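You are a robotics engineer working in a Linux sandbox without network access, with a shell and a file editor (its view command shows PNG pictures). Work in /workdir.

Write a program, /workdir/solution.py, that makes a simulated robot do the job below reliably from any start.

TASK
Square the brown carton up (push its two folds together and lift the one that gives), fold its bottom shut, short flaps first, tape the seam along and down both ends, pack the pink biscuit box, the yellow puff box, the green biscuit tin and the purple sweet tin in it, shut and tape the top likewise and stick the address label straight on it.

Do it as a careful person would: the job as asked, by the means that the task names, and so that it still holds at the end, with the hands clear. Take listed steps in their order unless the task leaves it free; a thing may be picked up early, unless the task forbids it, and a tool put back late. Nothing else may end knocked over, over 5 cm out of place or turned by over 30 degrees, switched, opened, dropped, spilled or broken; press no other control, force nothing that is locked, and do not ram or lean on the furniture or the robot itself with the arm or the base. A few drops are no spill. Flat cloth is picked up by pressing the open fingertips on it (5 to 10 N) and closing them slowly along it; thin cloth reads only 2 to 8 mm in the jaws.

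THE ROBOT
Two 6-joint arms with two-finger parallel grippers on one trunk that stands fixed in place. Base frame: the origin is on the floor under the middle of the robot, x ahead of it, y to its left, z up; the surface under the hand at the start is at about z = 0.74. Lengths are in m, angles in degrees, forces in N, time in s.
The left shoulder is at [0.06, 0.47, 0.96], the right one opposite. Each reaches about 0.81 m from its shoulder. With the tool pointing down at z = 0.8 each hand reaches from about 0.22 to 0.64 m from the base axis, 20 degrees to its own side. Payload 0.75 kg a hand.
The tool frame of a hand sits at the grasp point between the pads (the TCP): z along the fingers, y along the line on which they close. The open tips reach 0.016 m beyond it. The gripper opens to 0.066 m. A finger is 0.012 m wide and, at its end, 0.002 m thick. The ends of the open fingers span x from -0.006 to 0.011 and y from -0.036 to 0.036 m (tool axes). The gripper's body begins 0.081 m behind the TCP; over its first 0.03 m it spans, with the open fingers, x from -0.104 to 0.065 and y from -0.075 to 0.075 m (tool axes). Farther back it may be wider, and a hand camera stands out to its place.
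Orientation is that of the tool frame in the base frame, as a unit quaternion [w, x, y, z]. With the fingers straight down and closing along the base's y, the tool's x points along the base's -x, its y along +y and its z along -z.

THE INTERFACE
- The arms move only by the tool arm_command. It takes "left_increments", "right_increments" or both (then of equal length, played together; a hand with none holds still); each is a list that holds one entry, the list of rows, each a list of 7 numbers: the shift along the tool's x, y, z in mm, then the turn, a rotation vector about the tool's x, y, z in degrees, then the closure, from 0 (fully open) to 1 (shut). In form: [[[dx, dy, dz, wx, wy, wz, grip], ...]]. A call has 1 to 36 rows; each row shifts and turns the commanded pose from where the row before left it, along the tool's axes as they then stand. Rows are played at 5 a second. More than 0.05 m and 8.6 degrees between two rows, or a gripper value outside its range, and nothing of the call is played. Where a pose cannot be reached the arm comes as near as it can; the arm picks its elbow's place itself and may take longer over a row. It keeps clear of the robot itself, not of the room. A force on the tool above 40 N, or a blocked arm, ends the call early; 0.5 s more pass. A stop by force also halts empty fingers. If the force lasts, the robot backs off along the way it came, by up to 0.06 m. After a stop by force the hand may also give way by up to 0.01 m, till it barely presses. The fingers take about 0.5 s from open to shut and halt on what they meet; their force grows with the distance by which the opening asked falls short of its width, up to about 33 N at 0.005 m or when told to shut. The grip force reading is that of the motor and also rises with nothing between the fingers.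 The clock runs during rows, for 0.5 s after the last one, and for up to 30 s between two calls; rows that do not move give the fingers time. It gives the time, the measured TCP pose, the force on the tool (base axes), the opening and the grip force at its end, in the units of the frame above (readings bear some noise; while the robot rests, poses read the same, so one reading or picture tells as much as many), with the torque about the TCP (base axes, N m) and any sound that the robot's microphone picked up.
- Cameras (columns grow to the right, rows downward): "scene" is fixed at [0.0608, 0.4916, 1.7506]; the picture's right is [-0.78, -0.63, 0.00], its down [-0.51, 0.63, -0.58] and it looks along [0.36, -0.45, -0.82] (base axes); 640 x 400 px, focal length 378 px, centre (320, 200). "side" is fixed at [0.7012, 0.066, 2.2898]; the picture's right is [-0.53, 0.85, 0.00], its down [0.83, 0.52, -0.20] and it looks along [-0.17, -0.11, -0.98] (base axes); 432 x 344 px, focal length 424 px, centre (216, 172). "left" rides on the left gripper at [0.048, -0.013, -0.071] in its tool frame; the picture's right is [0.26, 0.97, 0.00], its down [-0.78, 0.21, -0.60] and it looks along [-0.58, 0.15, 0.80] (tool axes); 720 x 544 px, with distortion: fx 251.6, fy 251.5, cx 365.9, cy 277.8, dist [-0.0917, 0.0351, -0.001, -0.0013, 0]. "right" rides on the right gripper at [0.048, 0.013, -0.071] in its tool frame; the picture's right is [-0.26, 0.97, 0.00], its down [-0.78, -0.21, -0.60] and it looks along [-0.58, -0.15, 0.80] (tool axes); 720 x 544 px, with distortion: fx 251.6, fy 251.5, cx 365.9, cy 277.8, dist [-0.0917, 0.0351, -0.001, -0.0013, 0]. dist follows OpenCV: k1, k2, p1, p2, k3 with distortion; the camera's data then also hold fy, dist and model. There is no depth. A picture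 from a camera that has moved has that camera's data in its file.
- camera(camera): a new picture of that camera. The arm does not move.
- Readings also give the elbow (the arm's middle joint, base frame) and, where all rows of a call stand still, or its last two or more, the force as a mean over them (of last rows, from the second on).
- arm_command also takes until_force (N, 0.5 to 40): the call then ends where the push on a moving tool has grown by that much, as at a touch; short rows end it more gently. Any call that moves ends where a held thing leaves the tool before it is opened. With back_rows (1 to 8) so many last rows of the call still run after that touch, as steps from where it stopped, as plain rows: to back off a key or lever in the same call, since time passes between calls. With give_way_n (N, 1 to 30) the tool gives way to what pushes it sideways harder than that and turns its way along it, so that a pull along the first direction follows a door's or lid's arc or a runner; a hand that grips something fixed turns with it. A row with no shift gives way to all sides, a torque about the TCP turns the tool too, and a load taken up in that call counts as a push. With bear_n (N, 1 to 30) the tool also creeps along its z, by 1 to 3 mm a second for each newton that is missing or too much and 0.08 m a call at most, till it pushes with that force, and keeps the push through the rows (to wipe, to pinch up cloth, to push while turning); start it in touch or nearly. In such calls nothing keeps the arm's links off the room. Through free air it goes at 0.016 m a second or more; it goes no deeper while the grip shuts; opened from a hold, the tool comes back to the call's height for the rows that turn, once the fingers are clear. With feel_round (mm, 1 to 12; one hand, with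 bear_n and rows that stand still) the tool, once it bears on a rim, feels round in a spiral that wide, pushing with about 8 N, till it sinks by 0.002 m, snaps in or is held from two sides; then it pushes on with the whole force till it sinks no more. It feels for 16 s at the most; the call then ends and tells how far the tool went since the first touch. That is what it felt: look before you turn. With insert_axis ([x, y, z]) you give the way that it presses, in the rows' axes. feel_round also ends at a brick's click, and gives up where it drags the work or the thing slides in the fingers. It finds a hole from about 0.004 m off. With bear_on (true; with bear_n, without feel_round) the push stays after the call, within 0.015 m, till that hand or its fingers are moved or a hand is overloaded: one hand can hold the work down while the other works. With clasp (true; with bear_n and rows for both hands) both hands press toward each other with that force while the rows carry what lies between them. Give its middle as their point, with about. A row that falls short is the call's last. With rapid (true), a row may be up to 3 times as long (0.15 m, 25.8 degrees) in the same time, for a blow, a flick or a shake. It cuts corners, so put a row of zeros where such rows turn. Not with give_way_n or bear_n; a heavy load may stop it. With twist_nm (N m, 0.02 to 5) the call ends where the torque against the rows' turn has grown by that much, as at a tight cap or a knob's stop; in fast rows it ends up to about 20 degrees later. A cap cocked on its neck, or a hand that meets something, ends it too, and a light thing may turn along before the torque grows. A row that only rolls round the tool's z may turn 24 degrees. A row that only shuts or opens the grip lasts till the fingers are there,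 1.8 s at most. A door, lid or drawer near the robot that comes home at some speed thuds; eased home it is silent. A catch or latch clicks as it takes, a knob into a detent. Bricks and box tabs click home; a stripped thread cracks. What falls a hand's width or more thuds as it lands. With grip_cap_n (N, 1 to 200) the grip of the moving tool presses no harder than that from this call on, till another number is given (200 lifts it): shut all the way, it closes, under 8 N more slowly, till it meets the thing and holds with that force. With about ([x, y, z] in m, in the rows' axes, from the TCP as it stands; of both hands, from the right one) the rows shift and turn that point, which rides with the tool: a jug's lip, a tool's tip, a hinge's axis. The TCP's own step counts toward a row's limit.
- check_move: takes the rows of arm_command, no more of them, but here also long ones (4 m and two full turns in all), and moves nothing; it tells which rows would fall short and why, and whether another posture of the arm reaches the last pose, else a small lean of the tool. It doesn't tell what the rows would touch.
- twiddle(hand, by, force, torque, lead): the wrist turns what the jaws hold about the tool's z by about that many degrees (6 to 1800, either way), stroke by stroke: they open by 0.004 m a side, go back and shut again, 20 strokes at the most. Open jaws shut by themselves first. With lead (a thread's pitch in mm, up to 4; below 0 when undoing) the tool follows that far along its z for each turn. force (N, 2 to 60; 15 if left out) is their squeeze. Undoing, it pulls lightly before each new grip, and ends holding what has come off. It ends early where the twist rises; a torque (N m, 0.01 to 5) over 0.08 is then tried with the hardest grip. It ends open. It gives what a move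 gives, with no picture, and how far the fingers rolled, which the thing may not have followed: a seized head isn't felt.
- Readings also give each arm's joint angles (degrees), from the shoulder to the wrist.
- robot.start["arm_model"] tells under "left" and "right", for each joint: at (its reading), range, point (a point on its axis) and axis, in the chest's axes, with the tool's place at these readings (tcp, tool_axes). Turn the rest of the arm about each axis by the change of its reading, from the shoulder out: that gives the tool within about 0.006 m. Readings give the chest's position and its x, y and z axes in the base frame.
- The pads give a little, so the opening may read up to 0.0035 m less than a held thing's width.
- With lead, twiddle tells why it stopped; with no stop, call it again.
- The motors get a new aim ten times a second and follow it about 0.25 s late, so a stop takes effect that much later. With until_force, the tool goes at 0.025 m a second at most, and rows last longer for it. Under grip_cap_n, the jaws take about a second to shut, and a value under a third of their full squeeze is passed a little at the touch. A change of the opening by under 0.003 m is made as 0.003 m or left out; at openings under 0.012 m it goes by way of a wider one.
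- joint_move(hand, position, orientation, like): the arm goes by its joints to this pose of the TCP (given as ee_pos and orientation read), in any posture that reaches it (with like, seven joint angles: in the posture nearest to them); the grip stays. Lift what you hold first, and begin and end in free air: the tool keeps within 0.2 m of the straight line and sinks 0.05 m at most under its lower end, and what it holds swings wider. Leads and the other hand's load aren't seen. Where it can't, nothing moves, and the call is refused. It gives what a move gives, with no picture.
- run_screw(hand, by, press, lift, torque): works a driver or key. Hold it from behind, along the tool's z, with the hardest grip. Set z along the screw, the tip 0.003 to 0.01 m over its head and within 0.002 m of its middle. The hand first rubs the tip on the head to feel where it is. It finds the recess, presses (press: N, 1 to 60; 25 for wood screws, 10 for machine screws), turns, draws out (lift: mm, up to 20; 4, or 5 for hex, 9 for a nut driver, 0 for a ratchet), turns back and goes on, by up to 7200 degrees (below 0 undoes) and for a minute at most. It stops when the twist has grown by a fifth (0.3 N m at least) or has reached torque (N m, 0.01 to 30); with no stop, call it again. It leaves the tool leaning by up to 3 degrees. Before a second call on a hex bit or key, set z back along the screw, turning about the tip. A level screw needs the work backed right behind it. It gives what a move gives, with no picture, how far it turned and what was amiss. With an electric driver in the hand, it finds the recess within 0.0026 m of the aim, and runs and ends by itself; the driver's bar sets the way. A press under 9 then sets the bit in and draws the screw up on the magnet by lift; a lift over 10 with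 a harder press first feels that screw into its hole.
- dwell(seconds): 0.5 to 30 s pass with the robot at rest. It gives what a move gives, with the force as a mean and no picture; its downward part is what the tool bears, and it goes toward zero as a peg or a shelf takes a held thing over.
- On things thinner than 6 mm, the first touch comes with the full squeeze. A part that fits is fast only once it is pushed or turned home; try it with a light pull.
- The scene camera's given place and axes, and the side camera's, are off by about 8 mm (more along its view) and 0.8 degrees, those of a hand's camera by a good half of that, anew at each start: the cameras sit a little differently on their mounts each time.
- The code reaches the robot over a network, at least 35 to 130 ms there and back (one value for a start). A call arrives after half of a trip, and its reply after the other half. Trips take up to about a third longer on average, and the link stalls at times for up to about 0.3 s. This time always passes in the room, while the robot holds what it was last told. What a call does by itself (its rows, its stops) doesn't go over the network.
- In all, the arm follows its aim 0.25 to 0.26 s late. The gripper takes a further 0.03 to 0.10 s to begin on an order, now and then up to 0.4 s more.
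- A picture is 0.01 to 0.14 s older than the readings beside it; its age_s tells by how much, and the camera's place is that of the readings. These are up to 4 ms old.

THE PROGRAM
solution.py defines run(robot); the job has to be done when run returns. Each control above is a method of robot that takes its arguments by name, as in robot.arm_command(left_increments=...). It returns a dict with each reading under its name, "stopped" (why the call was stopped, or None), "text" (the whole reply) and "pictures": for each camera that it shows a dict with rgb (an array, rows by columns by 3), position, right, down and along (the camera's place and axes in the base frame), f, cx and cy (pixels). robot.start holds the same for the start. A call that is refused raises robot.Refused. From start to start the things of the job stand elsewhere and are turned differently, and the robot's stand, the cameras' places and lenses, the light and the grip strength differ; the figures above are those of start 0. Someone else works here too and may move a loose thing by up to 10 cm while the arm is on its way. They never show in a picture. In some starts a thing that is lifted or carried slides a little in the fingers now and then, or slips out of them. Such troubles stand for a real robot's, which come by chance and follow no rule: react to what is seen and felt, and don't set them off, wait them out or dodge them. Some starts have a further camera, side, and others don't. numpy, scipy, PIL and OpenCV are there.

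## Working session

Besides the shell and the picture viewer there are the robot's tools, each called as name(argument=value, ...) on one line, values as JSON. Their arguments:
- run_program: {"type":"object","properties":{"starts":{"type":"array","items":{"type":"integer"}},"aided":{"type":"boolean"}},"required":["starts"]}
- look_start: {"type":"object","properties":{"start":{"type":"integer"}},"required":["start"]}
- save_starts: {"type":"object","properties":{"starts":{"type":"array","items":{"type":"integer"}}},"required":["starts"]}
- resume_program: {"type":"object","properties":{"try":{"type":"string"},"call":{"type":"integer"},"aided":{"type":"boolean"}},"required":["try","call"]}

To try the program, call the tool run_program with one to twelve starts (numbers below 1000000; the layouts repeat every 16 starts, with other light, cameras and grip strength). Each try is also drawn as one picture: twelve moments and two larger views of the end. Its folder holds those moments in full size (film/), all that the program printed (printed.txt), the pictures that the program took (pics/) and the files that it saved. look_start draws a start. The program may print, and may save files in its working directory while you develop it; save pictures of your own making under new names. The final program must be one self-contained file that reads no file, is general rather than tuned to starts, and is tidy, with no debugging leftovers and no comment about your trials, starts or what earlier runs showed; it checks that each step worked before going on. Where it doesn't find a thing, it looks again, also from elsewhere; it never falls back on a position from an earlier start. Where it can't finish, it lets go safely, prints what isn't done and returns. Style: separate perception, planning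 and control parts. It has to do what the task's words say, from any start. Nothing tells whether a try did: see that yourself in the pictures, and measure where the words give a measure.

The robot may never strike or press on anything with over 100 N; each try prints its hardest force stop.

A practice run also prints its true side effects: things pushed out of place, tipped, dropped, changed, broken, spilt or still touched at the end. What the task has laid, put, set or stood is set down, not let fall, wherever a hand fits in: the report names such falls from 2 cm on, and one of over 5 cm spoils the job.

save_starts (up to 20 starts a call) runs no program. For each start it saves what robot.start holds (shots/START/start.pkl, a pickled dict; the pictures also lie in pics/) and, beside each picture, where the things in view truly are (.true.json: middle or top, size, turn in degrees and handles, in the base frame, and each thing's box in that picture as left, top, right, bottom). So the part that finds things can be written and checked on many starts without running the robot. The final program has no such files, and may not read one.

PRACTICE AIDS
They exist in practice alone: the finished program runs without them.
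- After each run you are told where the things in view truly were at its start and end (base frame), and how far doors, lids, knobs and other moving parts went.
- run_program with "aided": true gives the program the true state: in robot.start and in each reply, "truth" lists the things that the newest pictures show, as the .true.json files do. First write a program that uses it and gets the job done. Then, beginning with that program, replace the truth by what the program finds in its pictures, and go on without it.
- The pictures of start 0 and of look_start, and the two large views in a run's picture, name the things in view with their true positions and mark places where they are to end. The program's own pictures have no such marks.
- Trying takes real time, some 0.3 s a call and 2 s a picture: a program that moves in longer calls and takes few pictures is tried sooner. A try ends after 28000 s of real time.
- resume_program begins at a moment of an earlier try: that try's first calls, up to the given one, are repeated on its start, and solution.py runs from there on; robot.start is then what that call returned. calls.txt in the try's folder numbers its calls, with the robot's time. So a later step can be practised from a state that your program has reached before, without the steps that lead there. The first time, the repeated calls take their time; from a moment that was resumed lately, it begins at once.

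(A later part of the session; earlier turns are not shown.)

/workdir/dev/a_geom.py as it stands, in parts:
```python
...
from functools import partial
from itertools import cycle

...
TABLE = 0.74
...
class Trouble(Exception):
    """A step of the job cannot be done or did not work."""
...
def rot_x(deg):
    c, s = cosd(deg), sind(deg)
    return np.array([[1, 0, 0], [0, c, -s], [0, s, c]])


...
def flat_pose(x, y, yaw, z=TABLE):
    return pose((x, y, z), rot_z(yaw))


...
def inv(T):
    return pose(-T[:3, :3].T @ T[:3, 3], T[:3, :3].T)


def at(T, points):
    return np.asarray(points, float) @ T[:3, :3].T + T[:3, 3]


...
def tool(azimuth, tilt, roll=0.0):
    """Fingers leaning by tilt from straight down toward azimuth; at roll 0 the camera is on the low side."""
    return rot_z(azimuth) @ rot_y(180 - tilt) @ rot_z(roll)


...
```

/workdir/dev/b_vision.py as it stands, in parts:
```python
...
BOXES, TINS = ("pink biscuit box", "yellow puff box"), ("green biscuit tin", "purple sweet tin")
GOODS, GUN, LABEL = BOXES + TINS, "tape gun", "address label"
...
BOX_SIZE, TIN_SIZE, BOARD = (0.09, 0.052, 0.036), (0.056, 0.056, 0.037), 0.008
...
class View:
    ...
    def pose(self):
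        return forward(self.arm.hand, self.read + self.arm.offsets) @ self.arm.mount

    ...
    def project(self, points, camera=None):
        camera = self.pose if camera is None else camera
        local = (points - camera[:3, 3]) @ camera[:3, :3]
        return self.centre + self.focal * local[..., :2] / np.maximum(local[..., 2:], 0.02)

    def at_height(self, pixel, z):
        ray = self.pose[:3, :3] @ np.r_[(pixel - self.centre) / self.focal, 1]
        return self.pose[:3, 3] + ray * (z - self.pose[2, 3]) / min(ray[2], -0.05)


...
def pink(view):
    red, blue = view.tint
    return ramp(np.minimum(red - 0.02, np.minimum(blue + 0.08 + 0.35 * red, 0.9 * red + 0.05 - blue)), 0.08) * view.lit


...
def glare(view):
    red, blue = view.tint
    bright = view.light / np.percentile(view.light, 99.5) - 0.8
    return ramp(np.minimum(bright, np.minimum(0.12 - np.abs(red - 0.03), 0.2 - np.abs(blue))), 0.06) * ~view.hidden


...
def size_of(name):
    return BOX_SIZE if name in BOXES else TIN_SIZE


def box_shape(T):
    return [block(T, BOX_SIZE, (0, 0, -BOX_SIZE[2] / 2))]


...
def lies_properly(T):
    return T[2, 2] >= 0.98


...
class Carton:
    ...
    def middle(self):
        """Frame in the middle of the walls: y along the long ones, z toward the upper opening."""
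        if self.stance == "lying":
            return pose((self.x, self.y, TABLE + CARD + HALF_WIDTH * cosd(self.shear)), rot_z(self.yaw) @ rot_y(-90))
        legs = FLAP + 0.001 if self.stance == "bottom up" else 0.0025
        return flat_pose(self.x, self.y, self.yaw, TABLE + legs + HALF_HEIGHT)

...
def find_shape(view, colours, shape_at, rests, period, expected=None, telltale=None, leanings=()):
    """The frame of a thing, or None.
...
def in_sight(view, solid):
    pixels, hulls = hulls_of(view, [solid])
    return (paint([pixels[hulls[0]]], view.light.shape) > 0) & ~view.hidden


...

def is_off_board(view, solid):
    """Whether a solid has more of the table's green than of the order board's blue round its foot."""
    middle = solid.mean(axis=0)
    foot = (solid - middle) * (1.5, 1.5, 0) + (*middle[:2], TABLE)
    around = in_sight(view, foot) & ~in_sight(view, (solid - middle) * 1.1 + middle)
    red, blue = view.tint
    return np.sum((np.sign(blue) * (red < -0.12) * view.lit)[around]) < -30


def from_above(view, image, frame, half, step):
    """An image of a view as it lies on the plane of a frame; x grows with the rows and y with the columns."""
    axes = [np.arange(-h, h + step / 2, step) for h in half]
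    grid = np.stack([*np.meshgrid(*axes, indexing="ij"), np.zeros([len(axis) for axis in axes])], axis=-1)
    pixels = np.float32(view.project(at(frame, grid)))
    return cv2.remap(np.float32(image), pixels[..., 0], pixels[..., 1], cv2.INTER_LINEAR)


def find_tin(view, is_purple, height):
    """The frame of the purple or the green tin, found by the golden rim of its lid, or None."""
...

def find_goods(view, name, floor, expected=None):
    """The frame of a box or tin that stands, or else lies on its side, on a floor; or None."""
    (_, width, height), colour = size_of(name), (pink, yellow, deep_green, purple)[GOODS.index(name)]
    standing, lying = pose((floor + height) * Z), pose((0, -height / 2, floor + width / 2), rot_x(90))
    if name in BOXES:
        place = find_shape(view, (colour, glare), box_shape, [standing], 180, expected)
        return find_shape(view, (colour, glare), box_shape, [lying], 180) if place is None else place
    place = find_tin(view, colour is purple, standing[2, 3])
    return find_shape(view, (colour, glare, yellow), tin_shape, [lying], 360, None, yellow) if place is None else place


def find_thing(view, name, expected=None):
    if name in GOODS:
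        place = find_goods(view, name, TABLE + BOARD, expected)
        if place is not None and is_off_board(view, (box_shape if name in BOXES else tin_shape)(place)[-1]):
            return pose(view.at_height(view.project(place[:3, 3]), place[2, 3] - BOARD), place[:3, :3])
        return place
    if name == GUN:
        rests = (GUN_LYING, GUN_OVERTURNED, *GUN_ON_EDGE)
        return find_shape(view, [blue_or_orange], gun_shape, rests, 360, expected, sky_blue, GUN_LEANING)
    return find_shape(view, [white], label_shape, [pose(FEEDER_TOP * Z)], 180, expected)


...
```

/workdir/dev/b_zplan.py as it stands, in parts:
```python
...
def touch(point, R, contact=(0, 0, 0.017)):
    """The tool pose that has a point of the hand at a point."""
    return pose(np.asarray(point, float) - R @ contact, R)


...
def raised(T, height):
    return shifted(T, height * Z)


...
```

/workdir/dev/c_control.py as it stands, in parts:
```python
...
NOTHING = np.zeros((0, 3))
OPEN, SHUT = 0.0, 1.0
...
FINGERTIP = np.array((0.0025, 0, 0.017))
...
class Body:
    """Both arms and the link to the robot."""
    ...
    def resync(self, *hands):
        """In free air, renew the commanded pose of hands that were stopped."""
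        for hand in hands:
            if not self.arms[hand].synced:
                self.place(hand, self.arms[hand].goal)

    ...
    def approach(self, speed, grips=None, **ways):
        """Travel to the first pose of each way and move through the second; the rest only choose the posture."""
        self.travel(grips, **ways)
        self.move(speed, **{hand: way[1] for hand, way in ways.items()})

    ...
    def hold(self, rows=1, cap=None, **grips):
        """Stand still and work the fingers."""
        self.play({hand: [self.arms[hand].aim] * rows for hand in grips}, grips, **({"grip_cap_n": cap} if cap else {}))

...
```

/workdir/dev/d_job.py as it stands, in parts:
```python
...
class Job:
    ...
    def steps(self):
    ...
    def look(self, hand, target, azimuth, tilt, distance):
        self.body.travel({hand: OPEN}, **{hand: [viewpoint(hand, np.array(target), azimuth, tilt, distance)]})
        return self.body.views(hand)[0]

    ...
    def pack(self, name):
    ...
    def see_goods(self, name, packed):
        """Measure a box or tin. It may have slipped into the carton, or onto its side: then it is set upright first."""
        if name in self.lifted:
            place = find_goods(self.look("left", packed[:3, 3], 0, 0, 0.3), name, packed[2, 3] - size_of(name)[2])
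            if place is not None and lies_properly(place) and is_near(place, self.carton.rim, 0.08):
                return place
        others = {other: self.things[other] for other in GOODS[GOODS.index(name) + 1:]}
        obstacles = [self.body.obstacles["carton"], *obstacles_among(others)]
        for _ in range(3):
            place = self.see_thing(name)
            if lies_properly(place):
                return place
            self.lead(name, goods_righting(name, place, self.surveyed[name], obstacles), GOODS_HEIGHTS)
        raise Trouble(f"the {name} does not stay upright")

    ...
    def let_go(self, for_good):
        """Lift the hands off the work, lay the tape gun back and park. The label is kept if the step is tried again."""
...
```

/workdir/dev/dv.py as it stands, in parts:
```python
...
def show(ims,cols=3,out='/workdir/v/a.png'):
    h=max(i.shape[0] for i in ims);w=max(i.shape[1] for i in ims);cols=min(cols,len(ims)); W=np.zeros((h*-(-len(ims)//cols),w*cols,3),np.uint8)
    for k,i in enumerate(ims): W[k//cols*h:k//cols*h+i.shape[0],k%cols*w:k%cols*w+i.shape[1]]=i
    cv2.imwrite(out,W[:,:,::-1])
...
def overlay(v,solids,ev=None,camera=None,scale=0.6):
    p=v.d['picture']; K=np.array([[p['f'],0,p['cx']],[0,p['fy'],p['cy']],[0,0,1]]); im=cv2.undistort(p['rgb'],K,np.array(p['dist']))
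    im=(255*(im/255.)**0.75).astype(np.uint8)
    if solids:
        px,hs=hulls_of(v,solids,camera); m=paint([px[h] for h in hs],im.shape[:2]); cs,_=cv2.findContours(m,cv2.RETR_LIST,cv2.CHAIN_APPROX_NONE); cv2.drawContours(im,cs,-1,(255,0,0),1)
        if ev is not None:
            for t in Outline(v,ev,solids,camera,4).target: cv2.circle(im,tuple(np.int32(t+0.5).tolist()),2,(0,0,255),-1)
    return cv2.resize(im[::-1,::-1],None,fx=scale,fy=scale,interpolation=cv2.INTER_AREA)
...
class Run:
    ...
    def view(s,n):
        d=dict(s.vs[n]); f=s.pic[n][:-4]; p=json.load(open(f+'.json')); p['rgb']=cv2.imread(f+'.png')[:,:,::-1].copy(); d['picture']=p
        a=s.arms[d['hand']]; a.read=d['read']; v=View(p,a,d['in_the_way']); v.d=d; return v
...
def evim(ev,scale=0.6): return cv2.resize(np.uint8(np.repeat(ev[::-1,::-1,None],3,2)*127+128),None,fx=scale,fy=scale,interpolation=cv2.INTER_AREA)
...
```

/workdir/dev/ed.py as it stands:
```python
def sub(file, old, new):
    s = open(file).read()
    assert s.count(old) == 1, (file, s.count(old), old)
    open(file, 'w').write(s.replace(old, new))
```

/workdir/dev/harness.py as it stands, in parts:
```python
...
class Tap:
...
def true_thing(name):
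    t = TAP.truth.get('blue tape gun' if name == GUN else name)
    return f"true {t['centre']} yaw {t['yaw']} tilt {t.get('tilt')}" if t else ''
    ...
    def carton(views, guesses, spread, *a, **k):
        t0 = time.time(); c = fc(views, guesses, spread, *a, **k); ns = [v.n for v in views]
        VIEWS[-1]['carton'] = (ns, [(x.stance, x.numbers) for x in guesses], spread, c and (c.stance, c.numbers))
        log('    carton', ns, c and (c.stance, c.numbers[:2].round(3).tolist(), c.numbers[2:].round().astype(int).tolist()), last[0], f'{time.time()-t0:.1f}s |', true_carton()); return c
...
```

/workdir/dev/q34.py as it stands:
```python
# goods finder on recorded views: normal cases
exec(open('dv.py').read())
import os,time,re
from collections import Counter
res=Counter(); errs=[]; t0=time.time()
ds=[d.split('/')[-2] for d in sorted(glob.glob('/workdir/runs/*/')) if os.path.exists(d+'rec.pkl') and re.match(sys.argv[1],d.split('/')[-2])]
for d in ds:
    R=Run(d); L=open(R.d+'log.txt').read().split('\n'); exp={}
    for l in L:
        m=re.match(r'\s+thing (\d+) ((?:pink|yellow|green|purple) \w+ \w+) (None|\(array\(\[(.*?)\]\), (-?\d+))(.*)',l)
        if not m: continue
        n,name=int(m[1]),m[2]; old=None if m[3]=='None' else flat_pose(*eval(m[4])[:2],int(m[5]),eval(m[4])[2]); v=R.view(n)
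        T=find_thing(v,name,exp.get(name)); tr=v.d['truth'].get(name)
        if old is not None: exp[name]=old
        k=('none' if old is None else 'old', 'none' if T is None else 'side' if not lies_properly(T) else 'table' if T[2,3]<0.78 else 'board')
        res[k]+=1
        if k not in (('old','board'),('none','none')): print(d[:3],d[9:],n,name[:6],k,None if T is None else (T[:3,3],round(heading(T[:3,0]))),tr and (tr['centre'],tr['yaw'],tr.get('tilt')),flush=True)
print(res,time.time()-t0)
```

View /workdir/v/a.png

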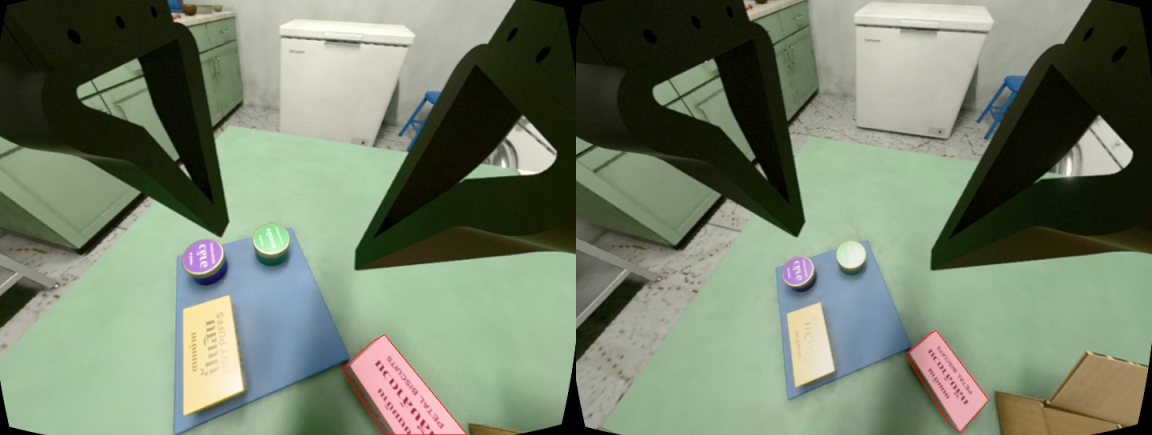

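```bash
cd /workdir/dev; cat > /tmp/e.py <<'E'
from ed import sub
V,P,J='b_vision.py','b_zplan.py','d_job.py'
s=open(V).read(); a=s.index('def find_goods('); b=s.index('    if name == GUN:\n        rests')
s=s[:a]+'''def find_goods(view, name, floors, expected=None):
    """The frame of a box or tin that stands on one of some floors, or else lies on its side on the last; or None."""
    (_, width, height), colour = size_of(name), (pink, yellow, deep_green, purple)[GOODS.index(name)]
    for floor in floors:
        place = (find_shape(view, (colour, glare), box_shape, [pose((floor + height) * Z)], 180, expected)
                 if name in BOXES else find_tin(view, colour is purple, floor + height))
        if place is not None:
            return place
    lying = [pose((0, -height / 2, floors[-1] + width / 2), rot_x(90))]
    if name in BOXES:
        return find_shape(view, (colour, glare), box_shape, lying, 180)
    return find_shape(view, (colour, glare, yellow), tin_shape, lying, 360, None, yellow)


def on_its_floor(view, name, place):
    """The frame of a box or tin, moved along the line of sight onto the order board if its blue surrounds the foot."""
    solid = (box_shape if name in BOXES else tin_shape)(place)[-1]
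    middle, (red, blue) = solid.mean(axis=0), view.tint
    foot = (solid - middle) * (1.25, 1.25, 0) + (*middle[:2], TABLE + BOARD)
    ground = (in_sight(view, foot) & ~in_sight(view, solid)) * (red < -0.12) * view.lit
    floor = TABLE + BOARD * (np.sum(ground[blue < -0.05]) < 2 * np.sum(ground[blue > 0.05]) + 20)
    return pose(view.at_height(view.project(place[:3, 3]), place[2, 3] - solid[:, 2].min() + floor), place[:3, :3])


def find_thing(view, name, expected=None):
    if name in GOODS:
        place = find_goods(view, name, (TABLE + BOARD, TABLE), expected)
        return None if place is None else on_its_floor(view, name, place)
'''+s[b:]
a=s.index('def is_off_board('); b=s.index('def from_above('); s=s[:a]+s[b:]; open(V,'w').write(s)
sub(J,'''            place = find_goods(self.look("left", packed[:3, 3], 0, 0, 0.3), name, packed[2, 3] - size_of(name)[2])''','''            place = find_goods(self.look("left", packed[:3, 3], 0, 0, 0.3), name, [packed[2, 3] - size_of(name)[2]])''')
E
PYTHONPATH=. python3 /tmp/e.py; awk 'length>120{print FILENAME": "FNR}' a_geom.py b_vision.py b_zplan.py c_control.py d_job.py z_run.py
(python3 q34.py '12[37]_' > /tmp/o1 2>&1 &); python3 q34.py '135_' 2>&1 | cut -c1-150 | awk 'NR<9 || /purple|green|408|Counter/'; sleep 5; cat /tmp/o1; grep -n "> pack" /workdir/runs/135_start40*/log.txt | head -3;  grep "> pack pink" /workdir/runs/12[37]_*/log.txt; grep "> pack pink" /workdir/runs/135_start408/log.txt | head -1; tail -5 /workdir/runs/135_start408/solution.py
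```

```text
135 406 358 pink b ('none', 'side') (array([0.462, 0.157, 0.766]), 47) ([0.448, 0.169, 0.758], 47.0, 0)
135 406 361 pink b ('none', 'table') (array([0.449, 0.168, 0.776]), 47) ([0.448, 0.169, 0.758], 47.0, 0)
135 406 364 pink b ('none', 'board') (array([0.448, 0.17 , 0.784]), 47) ([0.448, 0.169, 0.758], 47.0, 0)
135 406 367 pink b ('old', 'table') (array([0.448, 0.168, 0.776]), 46) ([0.448, 0.169, 0.758], 47.0, 0)
135 406 370 pink b ('old', 'table') (array([0.45 , 0.166, 0.776]), 48) ([0.448, 0.169, 0.758], 47.0, 0)
135 406 374 pink b ('none', 'table') (array([0.445, 0.168, 0.776]), 47) ([0.448, 0.169, 0.758], 47.0, 0)
135 406 393 pink b ('old', 'table') (array([0.451, 0.163, 0.776]), 54) ([0.449, 0.165, 0.758], 52.0, 0)
135 406 397 pink b ('none', 'table') (array([0.445, 0.164, 0.776]), 52) ([0.449, 0.165, 0.758], 52.0, 0)
135 406 733 purple ('none', 'side') (array([0.478, 0.254, 0.776]), 154) ([0.471, 0.237, 0.775], -26.0, 87)
135 406 739 purple ('none', 'side') (array([0.482, 0.25 , 0.776]), 144) ([0.471, 0.237, 0.775], -26.0, 87)
135 406 748 purple ('none', 'side') (array([0.479, 0.251, 0.776]), 148) ([0.471, 0.237, 0.775], -26.0, 87)
135 406 774 purple ('none', 'side') (array([0.483, 0.253, 0.776]), 144) ([0.471, 0.237, 0.775], -26.0, 87)
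135 406 780 purple ('none', 'side') (array([0.482, 0.25 , 0.776]), 145) ([0.471, 0.237, 0.775], -26.0, 87)
135 406 783 purple ('none', 'side') (array([0.479, 0.25 , 0.776]), 145) ([0.471, 0.237, 0.775], -26.0, 87)
135 406 789 purple ('none', 'side') (array([0.479, 0.251, 0.776]), 149) ([0.471, 0.237, 0.775], -26.0, 87)
135 406 815 purple ('none', 'side') (array([0.48 , 0.254, 0.776]), 149) ([0.471, 0.237, 0.775], -26.0, 87)
135 406 821 purple ('none', 'side') (array([0.477, 0.253, 0.776]), 157) ([0.471, 0.237, 0.775], -26.0, 87)
135 406 830 purple ('none', 'side') (array([0.482, 0.249, 0.776]), 143) ([0.471, 0.237, 0.775], -26.0, 87)
135 408 106 yellow ('none', 'board') (array([0.294, 0.451, 0.784]), 1) ([0.288, 0.447, 0.766], 0.0, 0)
135 408 468 pink b ('old', 'table') (array([0.344, 0.177, 0.776]), -38) ([0.334, 0.177, 0.758], -36.0, 0)
135 408 471 pink b ('old', 'table') (array([0.342, 0.18 , 0.776]), -36) ([0.334, 0.177, 0.758], -36.0, 0)
135 408 475 pink b ('none', 'table') (array([0.341, 0.179, 0.776]), -36) ([0.334, 0.177, 0.758], -36.0, 0)
135 408 500 pink b ('none', 'board') (array([ 0.401, -0.023,  0.784]), 87) ([0.389, -0.025, 0.765], -91.0, 0)
135 408 538 yellow ('old', 'table') (array([0.329, 0.209, 0.776]), -49) ([0.321, 0.208, 0.758], -47.0, 0)
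135 408 541 yellow ('old', 'table') (array([0.327, 0.211, 0.776]), -47) ([0.321, 0.208, 0.758], -47.0, 0)
135 408 545 yellow ('none', 'table') (array([0.328, 0.209, 0.776]), -47) ([0.321, 0.208, 0.758], -47.0, 0)
135 408 668 green  ('old', 'table') (array([0.387, 0.18 , 0.777]), 0) ([0.379, 0.174, 0.758], 0.0, 0)
135 408 671 green  ('old', 'table') (array([0.385, 0.178, 0.777]), 0) ([0.379, 0.174, 0.758], 0.0, 0)
135 408 675 green  ('old', 'table') (array([0.384, 0.179, 0.777]), 0) ([0.379, 0.174, 0.758], 0.0, 0)
135 408 791 purple ('old', 'table') (array([0.388, 0.194, 0.777]), 0) ([0.382, 0.181, 0.758], 0.0, 0)
135 408 794 purple ('old', 'table') (array([0.387, 0.185, 0.777]), 0) ([0.382, 0.181, 0.758], 0.0, 0)
135 408 798 purple ('old', 'table') (array([0.387, 0.187, 0.777]), 0) ([0.382, 0.181, 0.758], 0.0, 0)
Counter({('none', 'none'): 116, ('old', 'board'): 29, ('none', 'side'): 20, ('old', 'table'): 14, ('none', 'table'): 9, ('none', 'board'): 3}) 37.9012
123 216 112 pink b ('none', 'board') (array([0.291, 0.352, 0.784]), 1) None
127 219 106 green  ('none', 'board') (array([0.46 , 0.388, 0.785]), 0) None
127 236 392 purple ('none', 'board') (array([0.461, 0.38 , 0.785]), 0) None
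127 236 395 purple ('none', 'board') (array([0.46 , 0.381, 0.785]), 0) None
Counter({('old', 'board'): 242, ('none', 'none'): 20, ('none', 'board'): 4}) 25.376709699630737
/workdir/runs/135_start406/log.txt:60:  > pack pink biscuit box call 332 t=547
/workdir/runs/135_start406/log.txt:71:  > pack pink biscuit box call 354 t=584
/workdir/runs/135_start406/log.txt:85:  > pack pink biscuit box call 389 t=629
/workdir/runs/123_start208/log.txt:  > pack pink biscuit box call 334 t=553
/workdir/runs/123_start209/log.txt:  > pack pink biscuit box call 336 t=550
/workdir/runs/123_start210/log.txt:  > pack pink biscuit box call 375 t=619
/workdir/runs/123_start211/log.txt:  > pack pink biscuit box call 333 t=530
/workdir/runs/123_start212/log.txt:  > pack pink biscuit box call 334 t=524
/workdir/runs/123_start213/log.txt:  > pack pink biscuit box call 366 t=585
/workdir/runs/123_start214/log.txt:  > pack pink biscuit box call 369 t=562
/workdir/runs/123_start215/log.txt:  > pack pink biscuit box call 333 t=544
/workdir/runs/123_start216/log.txt:  > pack pink biscuit box call 363 t=571
/workdir/runs/123_start220/log.txt:  > pack pink biscuit box call 342 t=532
/workdir/runs/127_start217/log.txt:  > pack pink biscuit box call 332 t=562
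/workdir/runs/127_start218/log.txt:  > pack pink biscuit box call 337 t=527
/workdir/runs/127_start219/log.txt:  > pack pink biscuit box call 341 t=533
/workdir/runs/127_start221/log.txt:  > pack pink biscuit box call 332 t=545
/workdir/runs/127_start222/log.txt:  > pack pink biscuit box call 331 t=537
/workdir/runs/127_start223/log.txt:  > pack pink biscuit box call 333 t=555
/workdir/runs/127_start226/log.txt:  > pack pink biscuit box call 325 t=525
/workdir/runs/127_start230/log.txt:  > pack pink biscuit box call 341 t=570
/workdir/runs/127_start236/log.txt:  > pack pink biscuit box call 338 t=554
  > pack pink biscuit box call 442 t=704
        for _ in range(3):
            try: step(); break
            except Trouble: j.let_go(False)
    k = int(abs(j.things[BOXES[0]][0, 3]) * 1e5) % 3
    drop_goods(j, zip(BOXES + TINS, ((10 + k, 21 + k), (12 + k, 18 + k), (9 + k, 21 + k), (12 + k, 17 + k))))
```

```bash
cd /workdir/dev; cat > x14.py <<'E'
def drop_goods(j, plan):
    """plan: name -> list of rows (int) or (x, y, z, azimuth, tilt, roll) release poses."""
    j.surveyed = j.surveyed or dict(j.things)
    send = Body.send; todo = [None]
    def slipping(b, steps, options):
        if len(j.left.held) and 'left' in steps and todo[0] is not None:
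            n = len(steps['left'])
            if isinstance(todo[0], tuple):
                x, y, z, az, tilt, roll = todo[0]; todo[0] = None
                send(b, {h: s[:3] for h, s in steps.items()}, options); j.left.synced = False; b.resync('left')
                j.left.aim = j.left.joints
                T = touch((x, y, TABLE + z), tool(az, tilt, roll), FINGERTIP)
                b.approach(0.08, left=[raised(T, 0.06), T]); log('TOPPLE', j.left.pose[:3, 3])
                j.left.held = NOTHING; b.hold(6, left=OPEN); raise Trouble('dropped')
            if todo[0] < n:
                k = max(1, todo[0]); todo[0] = None
                send(b, {h: s[:k] for h, s in steps.items()}, options); log('DROP', j.left.pose[:3, 3])
                j.left.held = NOTHING; j.left.aim = j.left.joints; j.left.synced = False
                b.hold(6, left=OPEN); raise Trouble('dropped')
            todo[0] -= n
        return send(b, steps, options)
    Body.send = slipping
    def tell(tag, name):
        TAP.camera(camera='scene'); log(tag, TAP.n, name, true_thing(name), 'in rim', at(inv(j.carton.rim), TAP.truth[name]['centre']))
    for name, rows in plan:
        rows = list(rows); fails = 0
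        while fails < 3:
            if todo[0] is None and rows: todo[0] = rows.pop(0)
            try: j.pack(name); break
            except (Trouble, TAP.Refused) as e:
                fails += str(e) != 'dropped'
                with suppress(Trouble): j.let_go(False)
                tell('LANDED', name)
        else: log('FAILED', name); return
        todo[0] = None; tell('END', name)
E
cat > /tmp/x.py <<'E'
RESUME='/workdir/runs/135_start406/state_332.pkl'
E
cat x14.py >> /tmp/x.py; cat >> /tmp/x.py <<'E'
def EXPERIMENT(j):
    drop_goods(j, zip(GOODS, ((10, (0.52, 0.19, 0.10, -30, 80, 90), (0.5, 0.2, 0.10, -30, 85, -90)), ((0.5, 0.2, 0.09, -20, 85, 90), 11, 19),
      ((0.42, 0.22, 0.06, -30, 70, 180), (0.5, 0.22, 0.05, 10, 70, 180), 22), ((0.45, 0.3, 0.05, -30, 70, 180), 9, (0.4, 0.2, 0.05, -50, 70, 180), 20))))
E
./mk /tmp/x.py; ls /workdir/runs/135_start406/state_332.pkl; sed -n '/    def resync/,/    def play/p' c_control.py; cat lg
```

```text
/workdir/runs/135_start406/state_332.pkl
    def resync(self, *hands):
        """In free air, renew the commanded pose of hands that were stopped."""
        for hand in hands:
            if not self.arms[hand].synced:
                self.place(hand, self.arms[hand].goal)

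    def play(self, paths, grips=None, **options):
#!/bin/bash
# compact log of newest run (or given pattern)
cd /workdir/runs; d=$(ls -d ${1:-[0-9]}*/|sort|tail -1); echo $d
sed -E 's/ (bbf|btf|fbf|ftf|lbf|ltf|rbf|rtf)[=~]-?[01]\b//g; s/ (bw|rw)[=~][0-9]+//g; s/; the commanded pose is now.*//; s/array//g; s/ +/ /g' $d/log.txt | cut -c1-${W:-230}
```

resume_program(try="135_start406", call=332, aided=true)

```text
start 406: the program ran to its end; ended at 753 s after 131 calls; force stops 0; side effects: none; picture: runs/137_start406/film.png
truly, at the start (base frame, m): brown carton middle [0.471, 0.01, 0.742], turned -116.0 degrees; pink biscuit box middle [0.491, 0.281, 0.766], turned 33.0 degrees; brown carton inside top [0.433, 0.028, 0.818], turned -116.0 degrees; yellow puff box middle [0.439, 0.361, 0.766], turned 33.0 degrees; green biscuit tin middle [0.582, 0.34, 0.766], turned 33.0 degrees; purple sweet tin middle [0.529, 0.42, 0.766], turned 33.0 degrees; address label middle [0.673, -0.36, 0.815], turned -92.0 degrees; brown carton back bottom flap middle [0.327, -0.086, 0.751], turned to 0.0 degrees (shut 90.0, open 0.0); order board middle [0.503, 0.346, 0.744], turned 33.0 degrees; brown carton back wall middle [0.404, -0.125, 0.751], turned to 178.0 degrees (shut 90.0, open 0.0); brown carton front bottom flap middle [0.393, 0.048, 0.742], turned to 0.0 degrees (shut 90.0, open 0.0); brown carton left bottom flap middle [0.412, 0.078, 0.748], turned to 0.0 degrees (shut 90.0, open 0.0); brown carton back top flap middle [0.482, -0.163, 0.751], turned to 0.0 degrees (shut 90.0, open 0.0); brown carton left wall middle [0.486, 0.041, 0.748], turned to 2.0 degrees (shut 90.0, open 0.0); brown carton front top flap middle [0.548, -0.028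, 0.742], turned to 0.0 degrees (shut 90.0, open 0.0); brown carton left top flap middle [0.56, 0.005, 0.748], turned to 0.0 degrees (shut 90.0, open 0.0)
truly, at the end (base frame, m): brown carton middle [0.456, -0.018, 0.79], turned -90.0 degrees; pink biscuit box middle [0.584, 0.085, 0.758], turned -128.0 degrees; brown carton inside top [0.379, -0.019, 0.748], turned -90.0 degrees; yellow puff box middle [0.439, 0.361, 0.766], turned 33.0 degrees; green biscuit tin middle [0.582, 0.34, 0.766], turned 33.0 degrees; purple sweet tin middle [0.529, 0.42, 0.766], turned 33.0 degrees; address label middle [0.673, -0.36, 0.815], turned -92.0 degrees; brown carton right top flap middle [0.38, -0.134, 0.872], turned to -0.0 degrees (shut 90.0, open 0.0); blue tape gun middle [0.467, -0.375, 0.769], turned 11.0 degrees; order board middle [0.503, 0.346, 0.744], turned 33.0 degrees; brown carton left top flap middle [0.378, 0.09, 0.872], turned to 0.0 degrees (shut 90.0, open 0.0); brown carton right wall middle [0.379, -0.134, 0.79], turned to 87.4 degrees (shut 90.0, open 0.0); brown carton left wall middle [0.378, 0.09, 0.79], turned to 87.4 degrees (shut 90.0, open 0.0); brown carton front top flap middle [0.476, -0.018, 0.87], turned to -32.6 degrees (shut 90.0, open 0.0); brown carton back top flap middle [0.28, -0.026, 0.869], turned to -35.3 degrees (shut 90.0, open 0.0); label feeder middle [0.699, -0.361, 0.777], turned -92.0 degrees
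truly, parts that move: brown carton back bottom flap turns from 90 (shut) to 0 (open) degrees: 0 at the start, -0.9 to 90.5 on the way, 90.4 at the end; brown carton back wall turns from 90 (shut) to 0 (open) degrees: 178 at the start, 45 to 178 on the way, 92.6 at the end; brown carton front bottom flap turns from 90 (shut) to 0 (open) degrees: 0 at the start, -0.7 to 90.5 on the way, 90.3 at the end; brown carton left bottom flap turns from 90 (shut) to 0 (open) degrees: 0 at the start, -0.5 to 162.8 on the way, 92.3 at the end; brown carton back top flap turns from 90 (shut) to 0 (open) degrees: 0 at the start, -73.9 to 4.5 on the way, -35.3 at the end; brown carton left wall turns from 90 (shut) to 0 (open) degrees: 2 at the start, 2 to 135 on the way, 87.4 at the end; brown carton front top flap turns from 90 (shut) to 0 (open) degrees: 0 at the start, -68.4 to 2.5 on the way, -32.6 at the end; brown carton left top flap turns from 90 (shut) to 0 (open) degrees: 0 at the start, 0 to 0 on the way, 0 at the end
```

```bash
cd /workdir/dev; W=170 ./lg 137 | grep -v "^ [0-9]* [lr] p\|> let_go\|> park" | head -70
```

```text
137_start406/
 > pack pink biscuit box call 332 t=547
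 > see_goods pink biscuit box call 333 t=550
 thing 336 pink biscuit box (([0.491, 0.28 , 0.784]), 33, [0, 1]) true [0.491, 0.281, 0.766] yaw 33.0 tilt 0
 thing 340 pink biscuit box (([0.488, 0.281, 0.784]), 33, [0, 1]) true [0.491, 0.281, 0.766] yaw 33.0 tilt 0
DROP [0.444 0.172 0.955]
 TROUBLE 344 dropped [('pack', 2007), ('move', 1380), ('play', 1324), ('slipping', 2322)]
LANDED 355 pink biscuit box true [0.45, 0.17, 0.758] yaw 47.0 tilt 0 in rim [ 0.082 0.193 -0.081]
 > pack pink biscuit box call 355 t=584
 > see_goods pink biscuit box call 356 t=586
 thing 362 pink biscuit box (([0.448, 0.169, 0.776]), 47, [0, 1]) true [0.45, 0.17, 0.758] yaw 47.0 tilt 0
 thing 365 pink biscuit box (([0.45 , 0.167, 0.776]), 49, [0, 1]) true [0.45, 0.17, 0.758] yaw 47.0 tilt 0
 thing 369 pink biscuit box (([0.446, 0.169, 0.776]), 47, [0, 1]) true [0.45, 0.17, 0.758] yaw 47.0 tilt 0
 ! 374 610.7 stopped in row 7 (left hand): the held thing left the tool
 TROUBLE 374 stopped in row 7 (left hand): the held thing left the tool
LANDED 386 pink biscuit box true [0.499, 0.209, 0.763] yaw 39.0 tilt 10 in rim [ 0.132 0.231 -0.076]
 > pack pink biscuit box call 386 t=628
 > see_goods pink biscuit box call 387 t=628
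 thing 393 pink biscuit box (([0.502, 0.212, 0.784]), 39, [0, 1]) true [0.499, 0.209, 0.763] yaw 39.0 tilt 10
 thing 396 pink biscuit box (([0.5 , 0.208, 0.776]), 38, [0, 1]) true [0.499, 0.209, 0.763] yaw 39.0 tilt 10
 thing 400 pink biscuit box (([0.5 , 0.21 , 0.784]), 40, [0, 1]) true [0.499, 0.209, 0.763] yaw 39.0 tilt 10
TOPPLE [0.486 0.212 0.84 ]
 TROUBLE 408 dropped [('pack', 2007), ('move', 1380), ('play', 1324), ('slipping', 2317)]
LANDED 418 pink biscuit box true [0.534, 0.172, 0.758] yaw -127.0 tilt 0 in rim [ 0.166 0.193 -0.081]
 > pack pink biscuit box call 418 t=680
 > see_goods pink biscuit box call 419 t=681
 thing 425 pink biscuit box (([0.549, 0.163, 0.766]), 55, [1, 0]) true [0.534, 0.172, 0.758] yaw -127.0 tilt 0
 > lead pink biscuit box call 425 t=687
 TROUBLE 429 the pink biscuit box is not in the fingers [('lead', 2122), ('require', 1469)]
LANDED 439 pink biscuit box true [0.567, 0.098, 0.758] yaw -129.0 tilt 0 in rim [ 0.197 0.118 -0.081]
 > pack pink biscuit box call 439 t=715
 > see_goods pink biscuit box call 440 t=716
 thing 446 pink biscuit box (([0.567, 0.1 , 0.776]), 51, [0, 1]) true [0.567, 0.098, 0.758] yaw -129.0 tilt 0
 thing 449 pink biscuit box (([0.577, 0.082, 0.766]), 51, [1, 0]) true [0.567, 0.098, 0.758] yaw -129.0 tilt 0
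 > lead pink biscuit box call 449 t=724
 TROUBLE 453 the pink biscuit box is not in the fingers [('lead', 2122), ('require', 1469)]
LANDED 463 pink biscuit box true [0.584, 0.085, 0.758] yaw -128.0 tilt 0 in rim [ 0.214 0.105 -0.081]
FAILED pink biscuit box
end 463 753.3 mid [ 0.379 -0.022 0.79 ] yaw 0.0 tilt 90 bbf~90 btf=-35 fbf~90 ftf=-33 lbf~92 lw=87 rbf=93 
```

```bash
cd /workdir/dev; cat > /tmp/q.py <<'E'
exec(open('dv.py').read())
R=Run('137_'); ims=[]
fw=fits_well
def fits_well(a,c,l=40): print('   ',a,c); return fw(a,c,l)
for n,T in ((425,flat_pose(0.534,0.172,53,0.776)),(449,flat_pose(0.567,0.098,51,0.776))):
    v=R.view(n); print(n, v.pose[:3,3]); P=find_goods(v,BOXES[0],(TABLE+BOARD,TABLE))
    ev=np.maximum(pink(v),glare(v)); ims+=[overlay(v,box_shape(T),ev,scale=0.7),overlay(v,box_shape(P),ev,scale=0.7),evim(ev,0.7)]
show(ims,3)
E
python3 /tmp/q.py
```

```text
425 [0.437 0.21  1.02 ]
    27 15
    31 16
    40 8
449 [0.469 0.13  1.005]
    27 21
    30 21
    43 9
```

View /workdir/v/a.png

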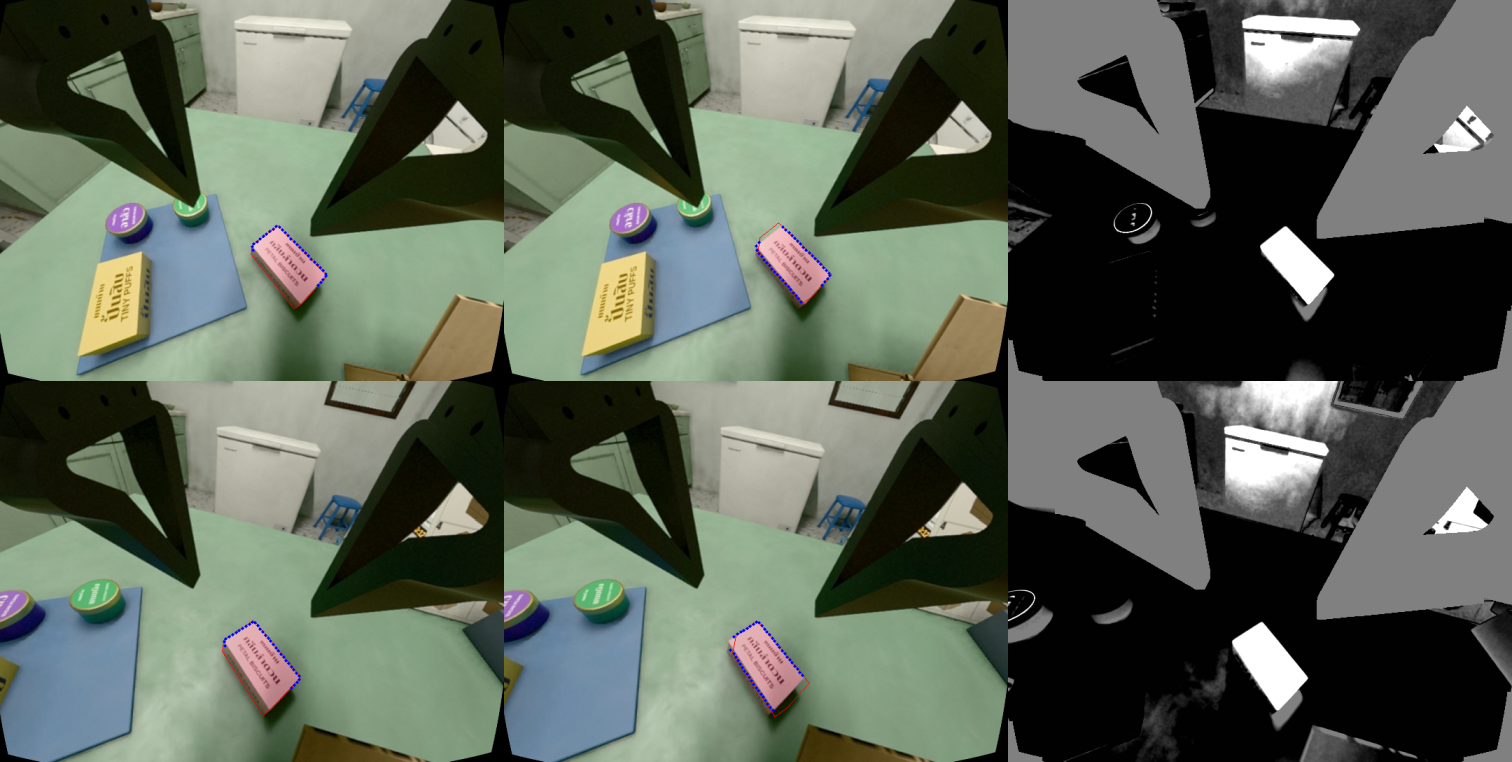

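```bash
cd /workdir/dev; cat > /tmp/q.py <<'E'
exec(open('dv.py').read())
def faces(v,T,tag):
    s=box_shape(T)[0]; top=s[np.argsort(s[:,2])[4:]]; r,b=v.tint
    e=lambda m,k:cv2.erode(np.uint8(m),np.ones((k,k)))>0; d=lambda m,k:cv2.dilate(np.uint8(m),np.ones((k,k)))>0
    for nm,m in (('top',e(in_sight(v,top),5)),('side',e(in_sight(v,s)&~in_sight(v,top),4)),('round',d(in_sight(v,s),19)&~d(in_sight(v,s),9)&~v.hidden)):
        if m.sum()>10: print(tag,nm,m.sum(),np.percentile(r[m],[5,25,50,75,95]).round(2),np.percentile(b[m],[5,25,50,75,95]).round(2),np.percentile(v.light[m],[5,50]).round())
R=Run('137_')
faces(R.view(425),flat_pose(0.534,0.172,53,0.776),'p425'); faces(R.view(449),flat_pose(0.567,0.098,51,0.776),'p449')
R=Run('135_start406'); faces(R.view(358),flat_pose(0.448,0.169,47,0.776),'p358')
for n in (456,468): v=R.view(n); faces(v,find_thing(v,BOXES[1]),f'y{n}')
R=Run('135_start408')
for n in (538,541): v=R.view(n); faces(v,find_thing(v,BOXES[1]),f'y{n}')
E
python3 /tmp/q.py
```

```text
p425 top 4630 [0.29 0.36 0.41 0.43 0.54] [0.06 0.08 0.09 0.09 0.12] [117. 164.]
p425 side 626 [0.12 0.17 0.19 0.23 0.36] [-0.55 -0.39 -0.28 -0.21 -0.13] [36. 58.]
p425 round 2560 [-0.65 -0.24 -0.21 -0.18 -0.16] [-1.19 -0.22 -0.2  -0.17 -0.15] [ 20. 119.]
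p449 top 5550 [0.3  0.35 0.41 0.43 0.55] [0.06 0.08 0.09 0.1  0.13] [116. 157.]
p449 side 916 [0.13 0.17 0.19 0.21 0.26] [-0.33 -0.26 -0.22 -0.17 -0.12] [50. 65.]
p449 round 2760 [-0.57 -0.25 -0.2  -0.18 -0.13] [-1.11 -0.24 -0.2  -0.17 -0.13] [ 13. 102.]
p358 top 7794 [0.32 0.36 0.38 0.42 0.66] [0.07 0.08 0.09 0.1  0.18] [129. 201.]
p358 side 804 [0.19 0.23 0.25 0.29 0.33] [-0.55 -0.44 -0.35 -0.28 -0.19] [39. 53.]
p358 round 2417 [-0.43 -0.26 -0.22 -0.2  -0.19] [-0.43 -0.3  -0.21 -0.2   0.26] [ 50. 134.]
y456 top 3950 [0.11 0.12 0.12 0.13 0.32] [-1.81 -0.57 -0.51 -0.5  -0.49] [ 73. 183.]
y456 side 2454 [-0.05 -0.03  0.02  0.11  0.12] [-1.48 -1.41 -1.34 -1.2  -1.02] [57. 82.]
y456 round 1881 [-0.24 -0.21  0.34  0.36  0.68] [-0.5  -0.23 -0.2   0.06  0.08] [ 46. 119.]
y468 top 3996 [0.11 0.12 0.13 0.15 0.28] [-1.71 -0.72 -0.53 -0.51 -0.5 ] [ 85. 181.]
y468 side 1918 [-0.06 -0.03 -0.02  0.02  0.1 ] [-1.53 -1.31 -1.25 -1.17 -1.01] [50. 70.]
y468 round 2243 [-0.23 -0.21 -0.2   0.34  0.39] [-0.37 -0.23 -0.21  0.06  0.08] [ 61. 114.]
y538 top 7142 [0.08 0.09 0.09 0.12 0.19] [-1.12 -0.56 -0.41 -0.39 -0.37] [134. 201.]
y538 side 2731 [-0.03  0.01  0.02  0.03  0.08] [-2.26 -2.21 -2.16 -0.77 -0.64] [65. 79.]
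y538 round 2778 [-0.24 -0.23 -0.22 -0.22 -0.2 ] [-0.26 -0.24 -0.22 -0.22 -0.21] [105. 141.]
y541 top 5787 [0.02 0.07 0.09 0.12 0.14] [-1.08 -0.54 -0.37 -0.26 -0.11] [146. 198.]
y541 round 2570 [-0.25 -0.19 -0.16 -0.15 -0.07] [-1.32 -0.44 -0.19 -0.16 -0.14] [ 20. 129.]
```

```bash
cd /workdir/dev; cat > /tmp/e.py <<'E'
from ed import sub
V,P,J='b_vision.py','b_zplan.py','d_job.py'
s=open(V).read(); a=s.index('def find_goods('); b=s.index('def on_its_floor(')
s=s[:a]+'''def find_goods(view, name, floors, expected=None):
    """The frame of a box or tin that stands on one of some floors, or else lies on its side on the last; or None."""
    (_, width, height), colour = size_of(name), (pink, yellow, deep_green, purple)[GOODS.index(name)]
    standing = [pose((floor + height) * Z) for floor in floors]
    lying = pose((0, -height / 2, floors[-1] + width / 2), rot_x(90))
    if name in BOXES:
        plain, shaded = (colour, glare), (colour, glare, brown)     # the table's green light browns a box's sides
        tries = [*product((plain, shaded), standing), (shaded, lying)]
        places = (find_shape(view, colours, box_shape, [rest], 180, expected) for colours, rest in tries)
    else:
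        places = chain((find_tin(view, colour is purple, rest[2, 3]) for rest in standing),
                       (find_shape(view, (colour, glare, yellow), tin_shape, [lying], 360, None, yellow) for _ in "."))
    return next((place for place in places if place is not None), None)


'''+s[b:]; open(V,'w').write(s)
E
cat > /tmp/e.py <<'E'
from ed import sub
V,P,J='b_vision.py','b_zplan.py','d_job.py'
s=open(V).read(); a=s.index('def find_goods('); b=s.index('def on_its_floor(')
s=s[:a]+'''def find_goods(view, name, floors, expected=None):
    """The frame of a box or tin that stands on one of some floors, or else lies on its side on the last; or None."""
    (_, width, height), colour = size_of(name), (pink, yellow, deep_green, purple)[GOODS.index(name)]
    standing = [pose((floor + height) * Z) for floor in floors]
    lying = pose((0, -height / 2, floors[-1] + width / 2), rot_x(90))
    if name in BOXES:
        plain, shaded = (colour, glare), (colour, glare, brown)     # the table's green light browns a box's sides
        searches = [partial(find_shape, view, colours, box_shape, [rest], 180, expected)
                    for colours, rest in (*product((plain, shaded), standing), (shaded, lying))]
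    else:
        searches = [*(partial(find_tin, view, colour is purple, rest[2, 3]) for rest in standing),
                    partial(find_shape, view, (colour, glare, yellow), tin_shape, [lying], 360, None, yellow)]
    return next((place for place in (search() for search in searches) if place is not None), None)


'''+s[b:]; open(V,'w').write(s)
sub('a_geom.py','from itertools import cycle','from itertools import cycle, product')
E
PYTHONPATH=. python3 /tmp/e.py; awk 'length>120{print FILENAME": "FNR}' a_geom.py b_vision.py b_zplan.py c_control.py d_job.py z_run.py
cat > q36.py <<'E'
# goods finder against the truth, on all left views of aided runs
exec(open('dv.py').read())
import os,time,re
from collections import Counter
res=Counter(); t0=time.time()
for d in sys.argv[1:]:
    R=Run(d); done=set()
    for n in sorted(R.vs):
        D=R.vs[n]
        if D['hand']!='left' or n<330 or not D['truth']: continue
        now=max(t['at'] for t in D['truth'].values()); v=None
        for name in GOODS:
            tr=D['truth'].get(name)
            if not tr or tr['at']<now or abs(tr['centre'][1])<0.08: continue
            if abs(tr['centre'][2]-0.766)<0.0015 and tr['tilt']==0 and n%4: continue
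            v=v or R.view(n); key=(name,tuple(np.round(tr['centre'],2)),tuple(np.round(v.pose[:3,3],2)))
            if key in done: continue
            done.add(key); T=find_thing(v,name); side=45<tr['tilt']<135
            if T is None: r='none'
            else:
                c=at(T,(0,0,-0.018)); e=c-tr['centre']
                r='FAR' if np.linalg.norm(e[:2])>0.025 else 'CLASS' if side==lies_properly(T) else 'HEIGHT' if abs(e[2])>0.0055 else 'ok'
            res[('side' if side else 'flat',name[:1]+name[-1],r)]+=1
            if r not in('ok','none'): print(d,n,name[:6],r,c,lies_properly(T),tr['centre'],tr['tilt'],'cam',v.pose[:3,3]-tr['centre'],flush=True)
print(sorted(res.items()),time.time()-t0)
E
(python3 q36.py 135_start406 > /tmp/o1 2>&1 &); python3 q36.py 135_start408 137_; sleep 15; cat /tmp/o1
```

```text
[(('flat', 'gn', 'none'), 8), (('flat', 'gn', 'ok'), 10), (('flat', 'pn', 'none'), 10), (('flat', 'pn', 'ok'), 16), (('flat', 'px', 'none'), 4), (('flat', 'px', 'ok'), 15), (('flat', 'yx', 'none'), 4), (('flat', 'yx', 'ok'), 9)] 11.868736505508423
135_start406 340 green  FAR [0.441 0.349 0.767] True [0.582, 0.34, 0.766] 0 cam [-0.046 -0.015  0.13 ]
135_start406 364 pink b HEIGHT [0.448 0.17  0.766] True [0.448, 0.169, 0.758] 0 cam [-0.068  0.028  0.326]
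135_start406 456 yellow CLASS [0.395 0.182 0.758] True [0.389, 0.188, 0.766] 90 cam [-0.017  0.178  0.261]
135_start406 459 yellow CLASS [0.395 0.183 0.758] True [0.389, 0.188, 0.766] 90 cam [-0.011  0.175  0.354]
135_start406 468 yellow CLASS [0.395 0.182 0.758] True [0.389, 0.188, 0.766] 90 cam [-0.043  0.186  0.334]
135_start406 471 yellow CLASS [0.396 0.185 0.758] True [0.389, 0.188, 0.766] 90 cam [-0.116  0.185  0.343]
135_start406 497 yellow CLASS [0.395 0.182 0.758] True [0.389, 0.188, 0.766] 90 cam [-0.016  0.176  0.263]
135_start406 512 yellow CLASS [0.398 0.183 0.758] True [0.389, 0.188, 0.766] 90 cam [-0.112  0.184  0.341]
135_start406 607 pink b FAR [0.441 0.191 0.758] True [0.449, 0.165, 0.758] 0 cam [-0.004  0.13   0.139]
[(('flat', 'gn', 'FAR'), 1), (('flat', 'gn', 'none'), 2), (('flat', 'gn', 'ok'), 11), (('flat', 'pn', 'none'), 3), (('flat', 'pn', 'ok'), 14), (('flat', 'px', 'FAR'), 1), (('flat', 'px', 'HEIGHT'), 1), (('flat', 'px', 'none'), 25), (('flat', 'px', 'ok'), 13), (('flat', 'yx', 'ok'), 3), (('side', 'pn', 'none'), 8), (('side', 'pn', 'ok'), 3), (('side', 'yx', 'CLASS'), 6), (('side', 'yx', 'none'), 22)] 24.02835726737976
```

```bash
cd /workdir/dev; cat > /tmp/e.py <<'E'
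from ed import sub
V,P,J='b_vision.py','b_zplan.py','d_job.py'
sub(V,'''        plain, shaded = (colour, glare), (colour, glare, brown)     # the table's green light browns a box's sides
        searches = [partial(find_shape, view, colours, box_shape, [rest], 180, expected)
                    for colours, rest in (*product((plain, shaded), standing), (shaded, lying))]
''','''        tinged = (colour, glare, brown)                 # the table's green light turns a box's sides brown
        searches = [*(partial(find_shape, view, (colour, glare), box_shape, [T], 180, expected) for T in standing),
                    partial(find_shape, view, tinged, box_shape, [standing[-1], lying], 180, expected)]
''')
sub(V,'colour is purple, rest[2, 3]) for rest in standing)','colour is purple, T[2, 3]) for T in standing)')
sub('a_geom.py','from itertools import cycle, product','from itertools import cycle')
E
PYTHONPATH=. python3 /tmp/e.py; awk 'length>120{print FILENAME": "FNR}' a_geom.py b_vision.py b_zplan.py c_control.py d_job.py z_run.py
(python3 q36.py 135_start406 > /tmp/o1 2>&1 &); python3 q36.py 135_start408 137_; sleep 15; cat /tmp/o1
```

```text
[(('flat', 'gn', 'none'), 8), (('flat', 'gn', 'ok'), 10), (('flat', 'pn', 'none'), 10), (('flat', 'pn', 'ok'), 16), (('flat', 'px', 'none'), 4), (('flat', 'px', 'ok'), 15), (('flat', 'yx', 'none'), 4), (('flat', 'yx', 'ok'), 9)] 11.216398477554321
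135_start406 340 green  FAR [0.441 0.349 0.767] True [0.582, 0.34, 0.766] 0 cam [-0.046 -0.015  0.13 ]
135_start406 364 pink b HEIGHT [0.448 0.17  0.766] True [0.448, 0.169, 0.758] 0 cam [-0.068  0.028  0.326]
135_start406 456 yellow CLASS [0.396 0.183 0.758] True [0.389, 0.188, 0.766] 90 cam [-0.017  0.178  0.261]
135_start406 459 yellow CLASS [0.395 0.183 0.758] True [0.389, 0.188, 0.766] 90 cam [-0.011  0.175  0.354]
135_start406 468 yellow CLASS [0.396 0.183 0.758] True [0.389, 0.188, 0.766] 90 cam [-0.043  0.186  0.334]
135_start406 471 yellow CLASS [0.396 0.185 0.758] True [0.389, 0.188, 0.766] 90 cam [-0.116  0.185  0.343]
135_start406 497 yellow CLASS [0.396 0.183 0.758] True [0.389, 0.188, 0.766] 90 cam [-0.016  0.176  0.263]
135_start406 512 yellow CLASS [0.398 0.183 0.758] True [0.389, 0.188, 0.766] 90 cam [-0.112  0.184  0.341]
135_start406 607 pink b FAR [0.441 0.191 0.758] True [0.449, 0.165, 0.758] 0 cam [-0.004  0.13   0.139]
[(('flat', 'gn', 'FAR'), 1), (('flat', 'gn', 'none'), 2), (('flat', 'gn', 'ok'), 11), (('flat', 'pn', 'none'), 3), (('flat', 'pn', 'ok'), 14), (('flat', 'px', 'FAR'), 1), (('flat', 'px', 'HEIGHT'), 1), (('flat', 'px', 'none'), 25), (('flat', 'px', 'ok'), 13), (('flat', 'yx', 'ok'), 3), (('side', 'pn', 'none'), 8), (('side', 'pn', 'ok'), 3), (('side', 'yx', 'CLASS'), 6), (('side', 'yx', 'none'), 22)] 19.598151683807373
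```

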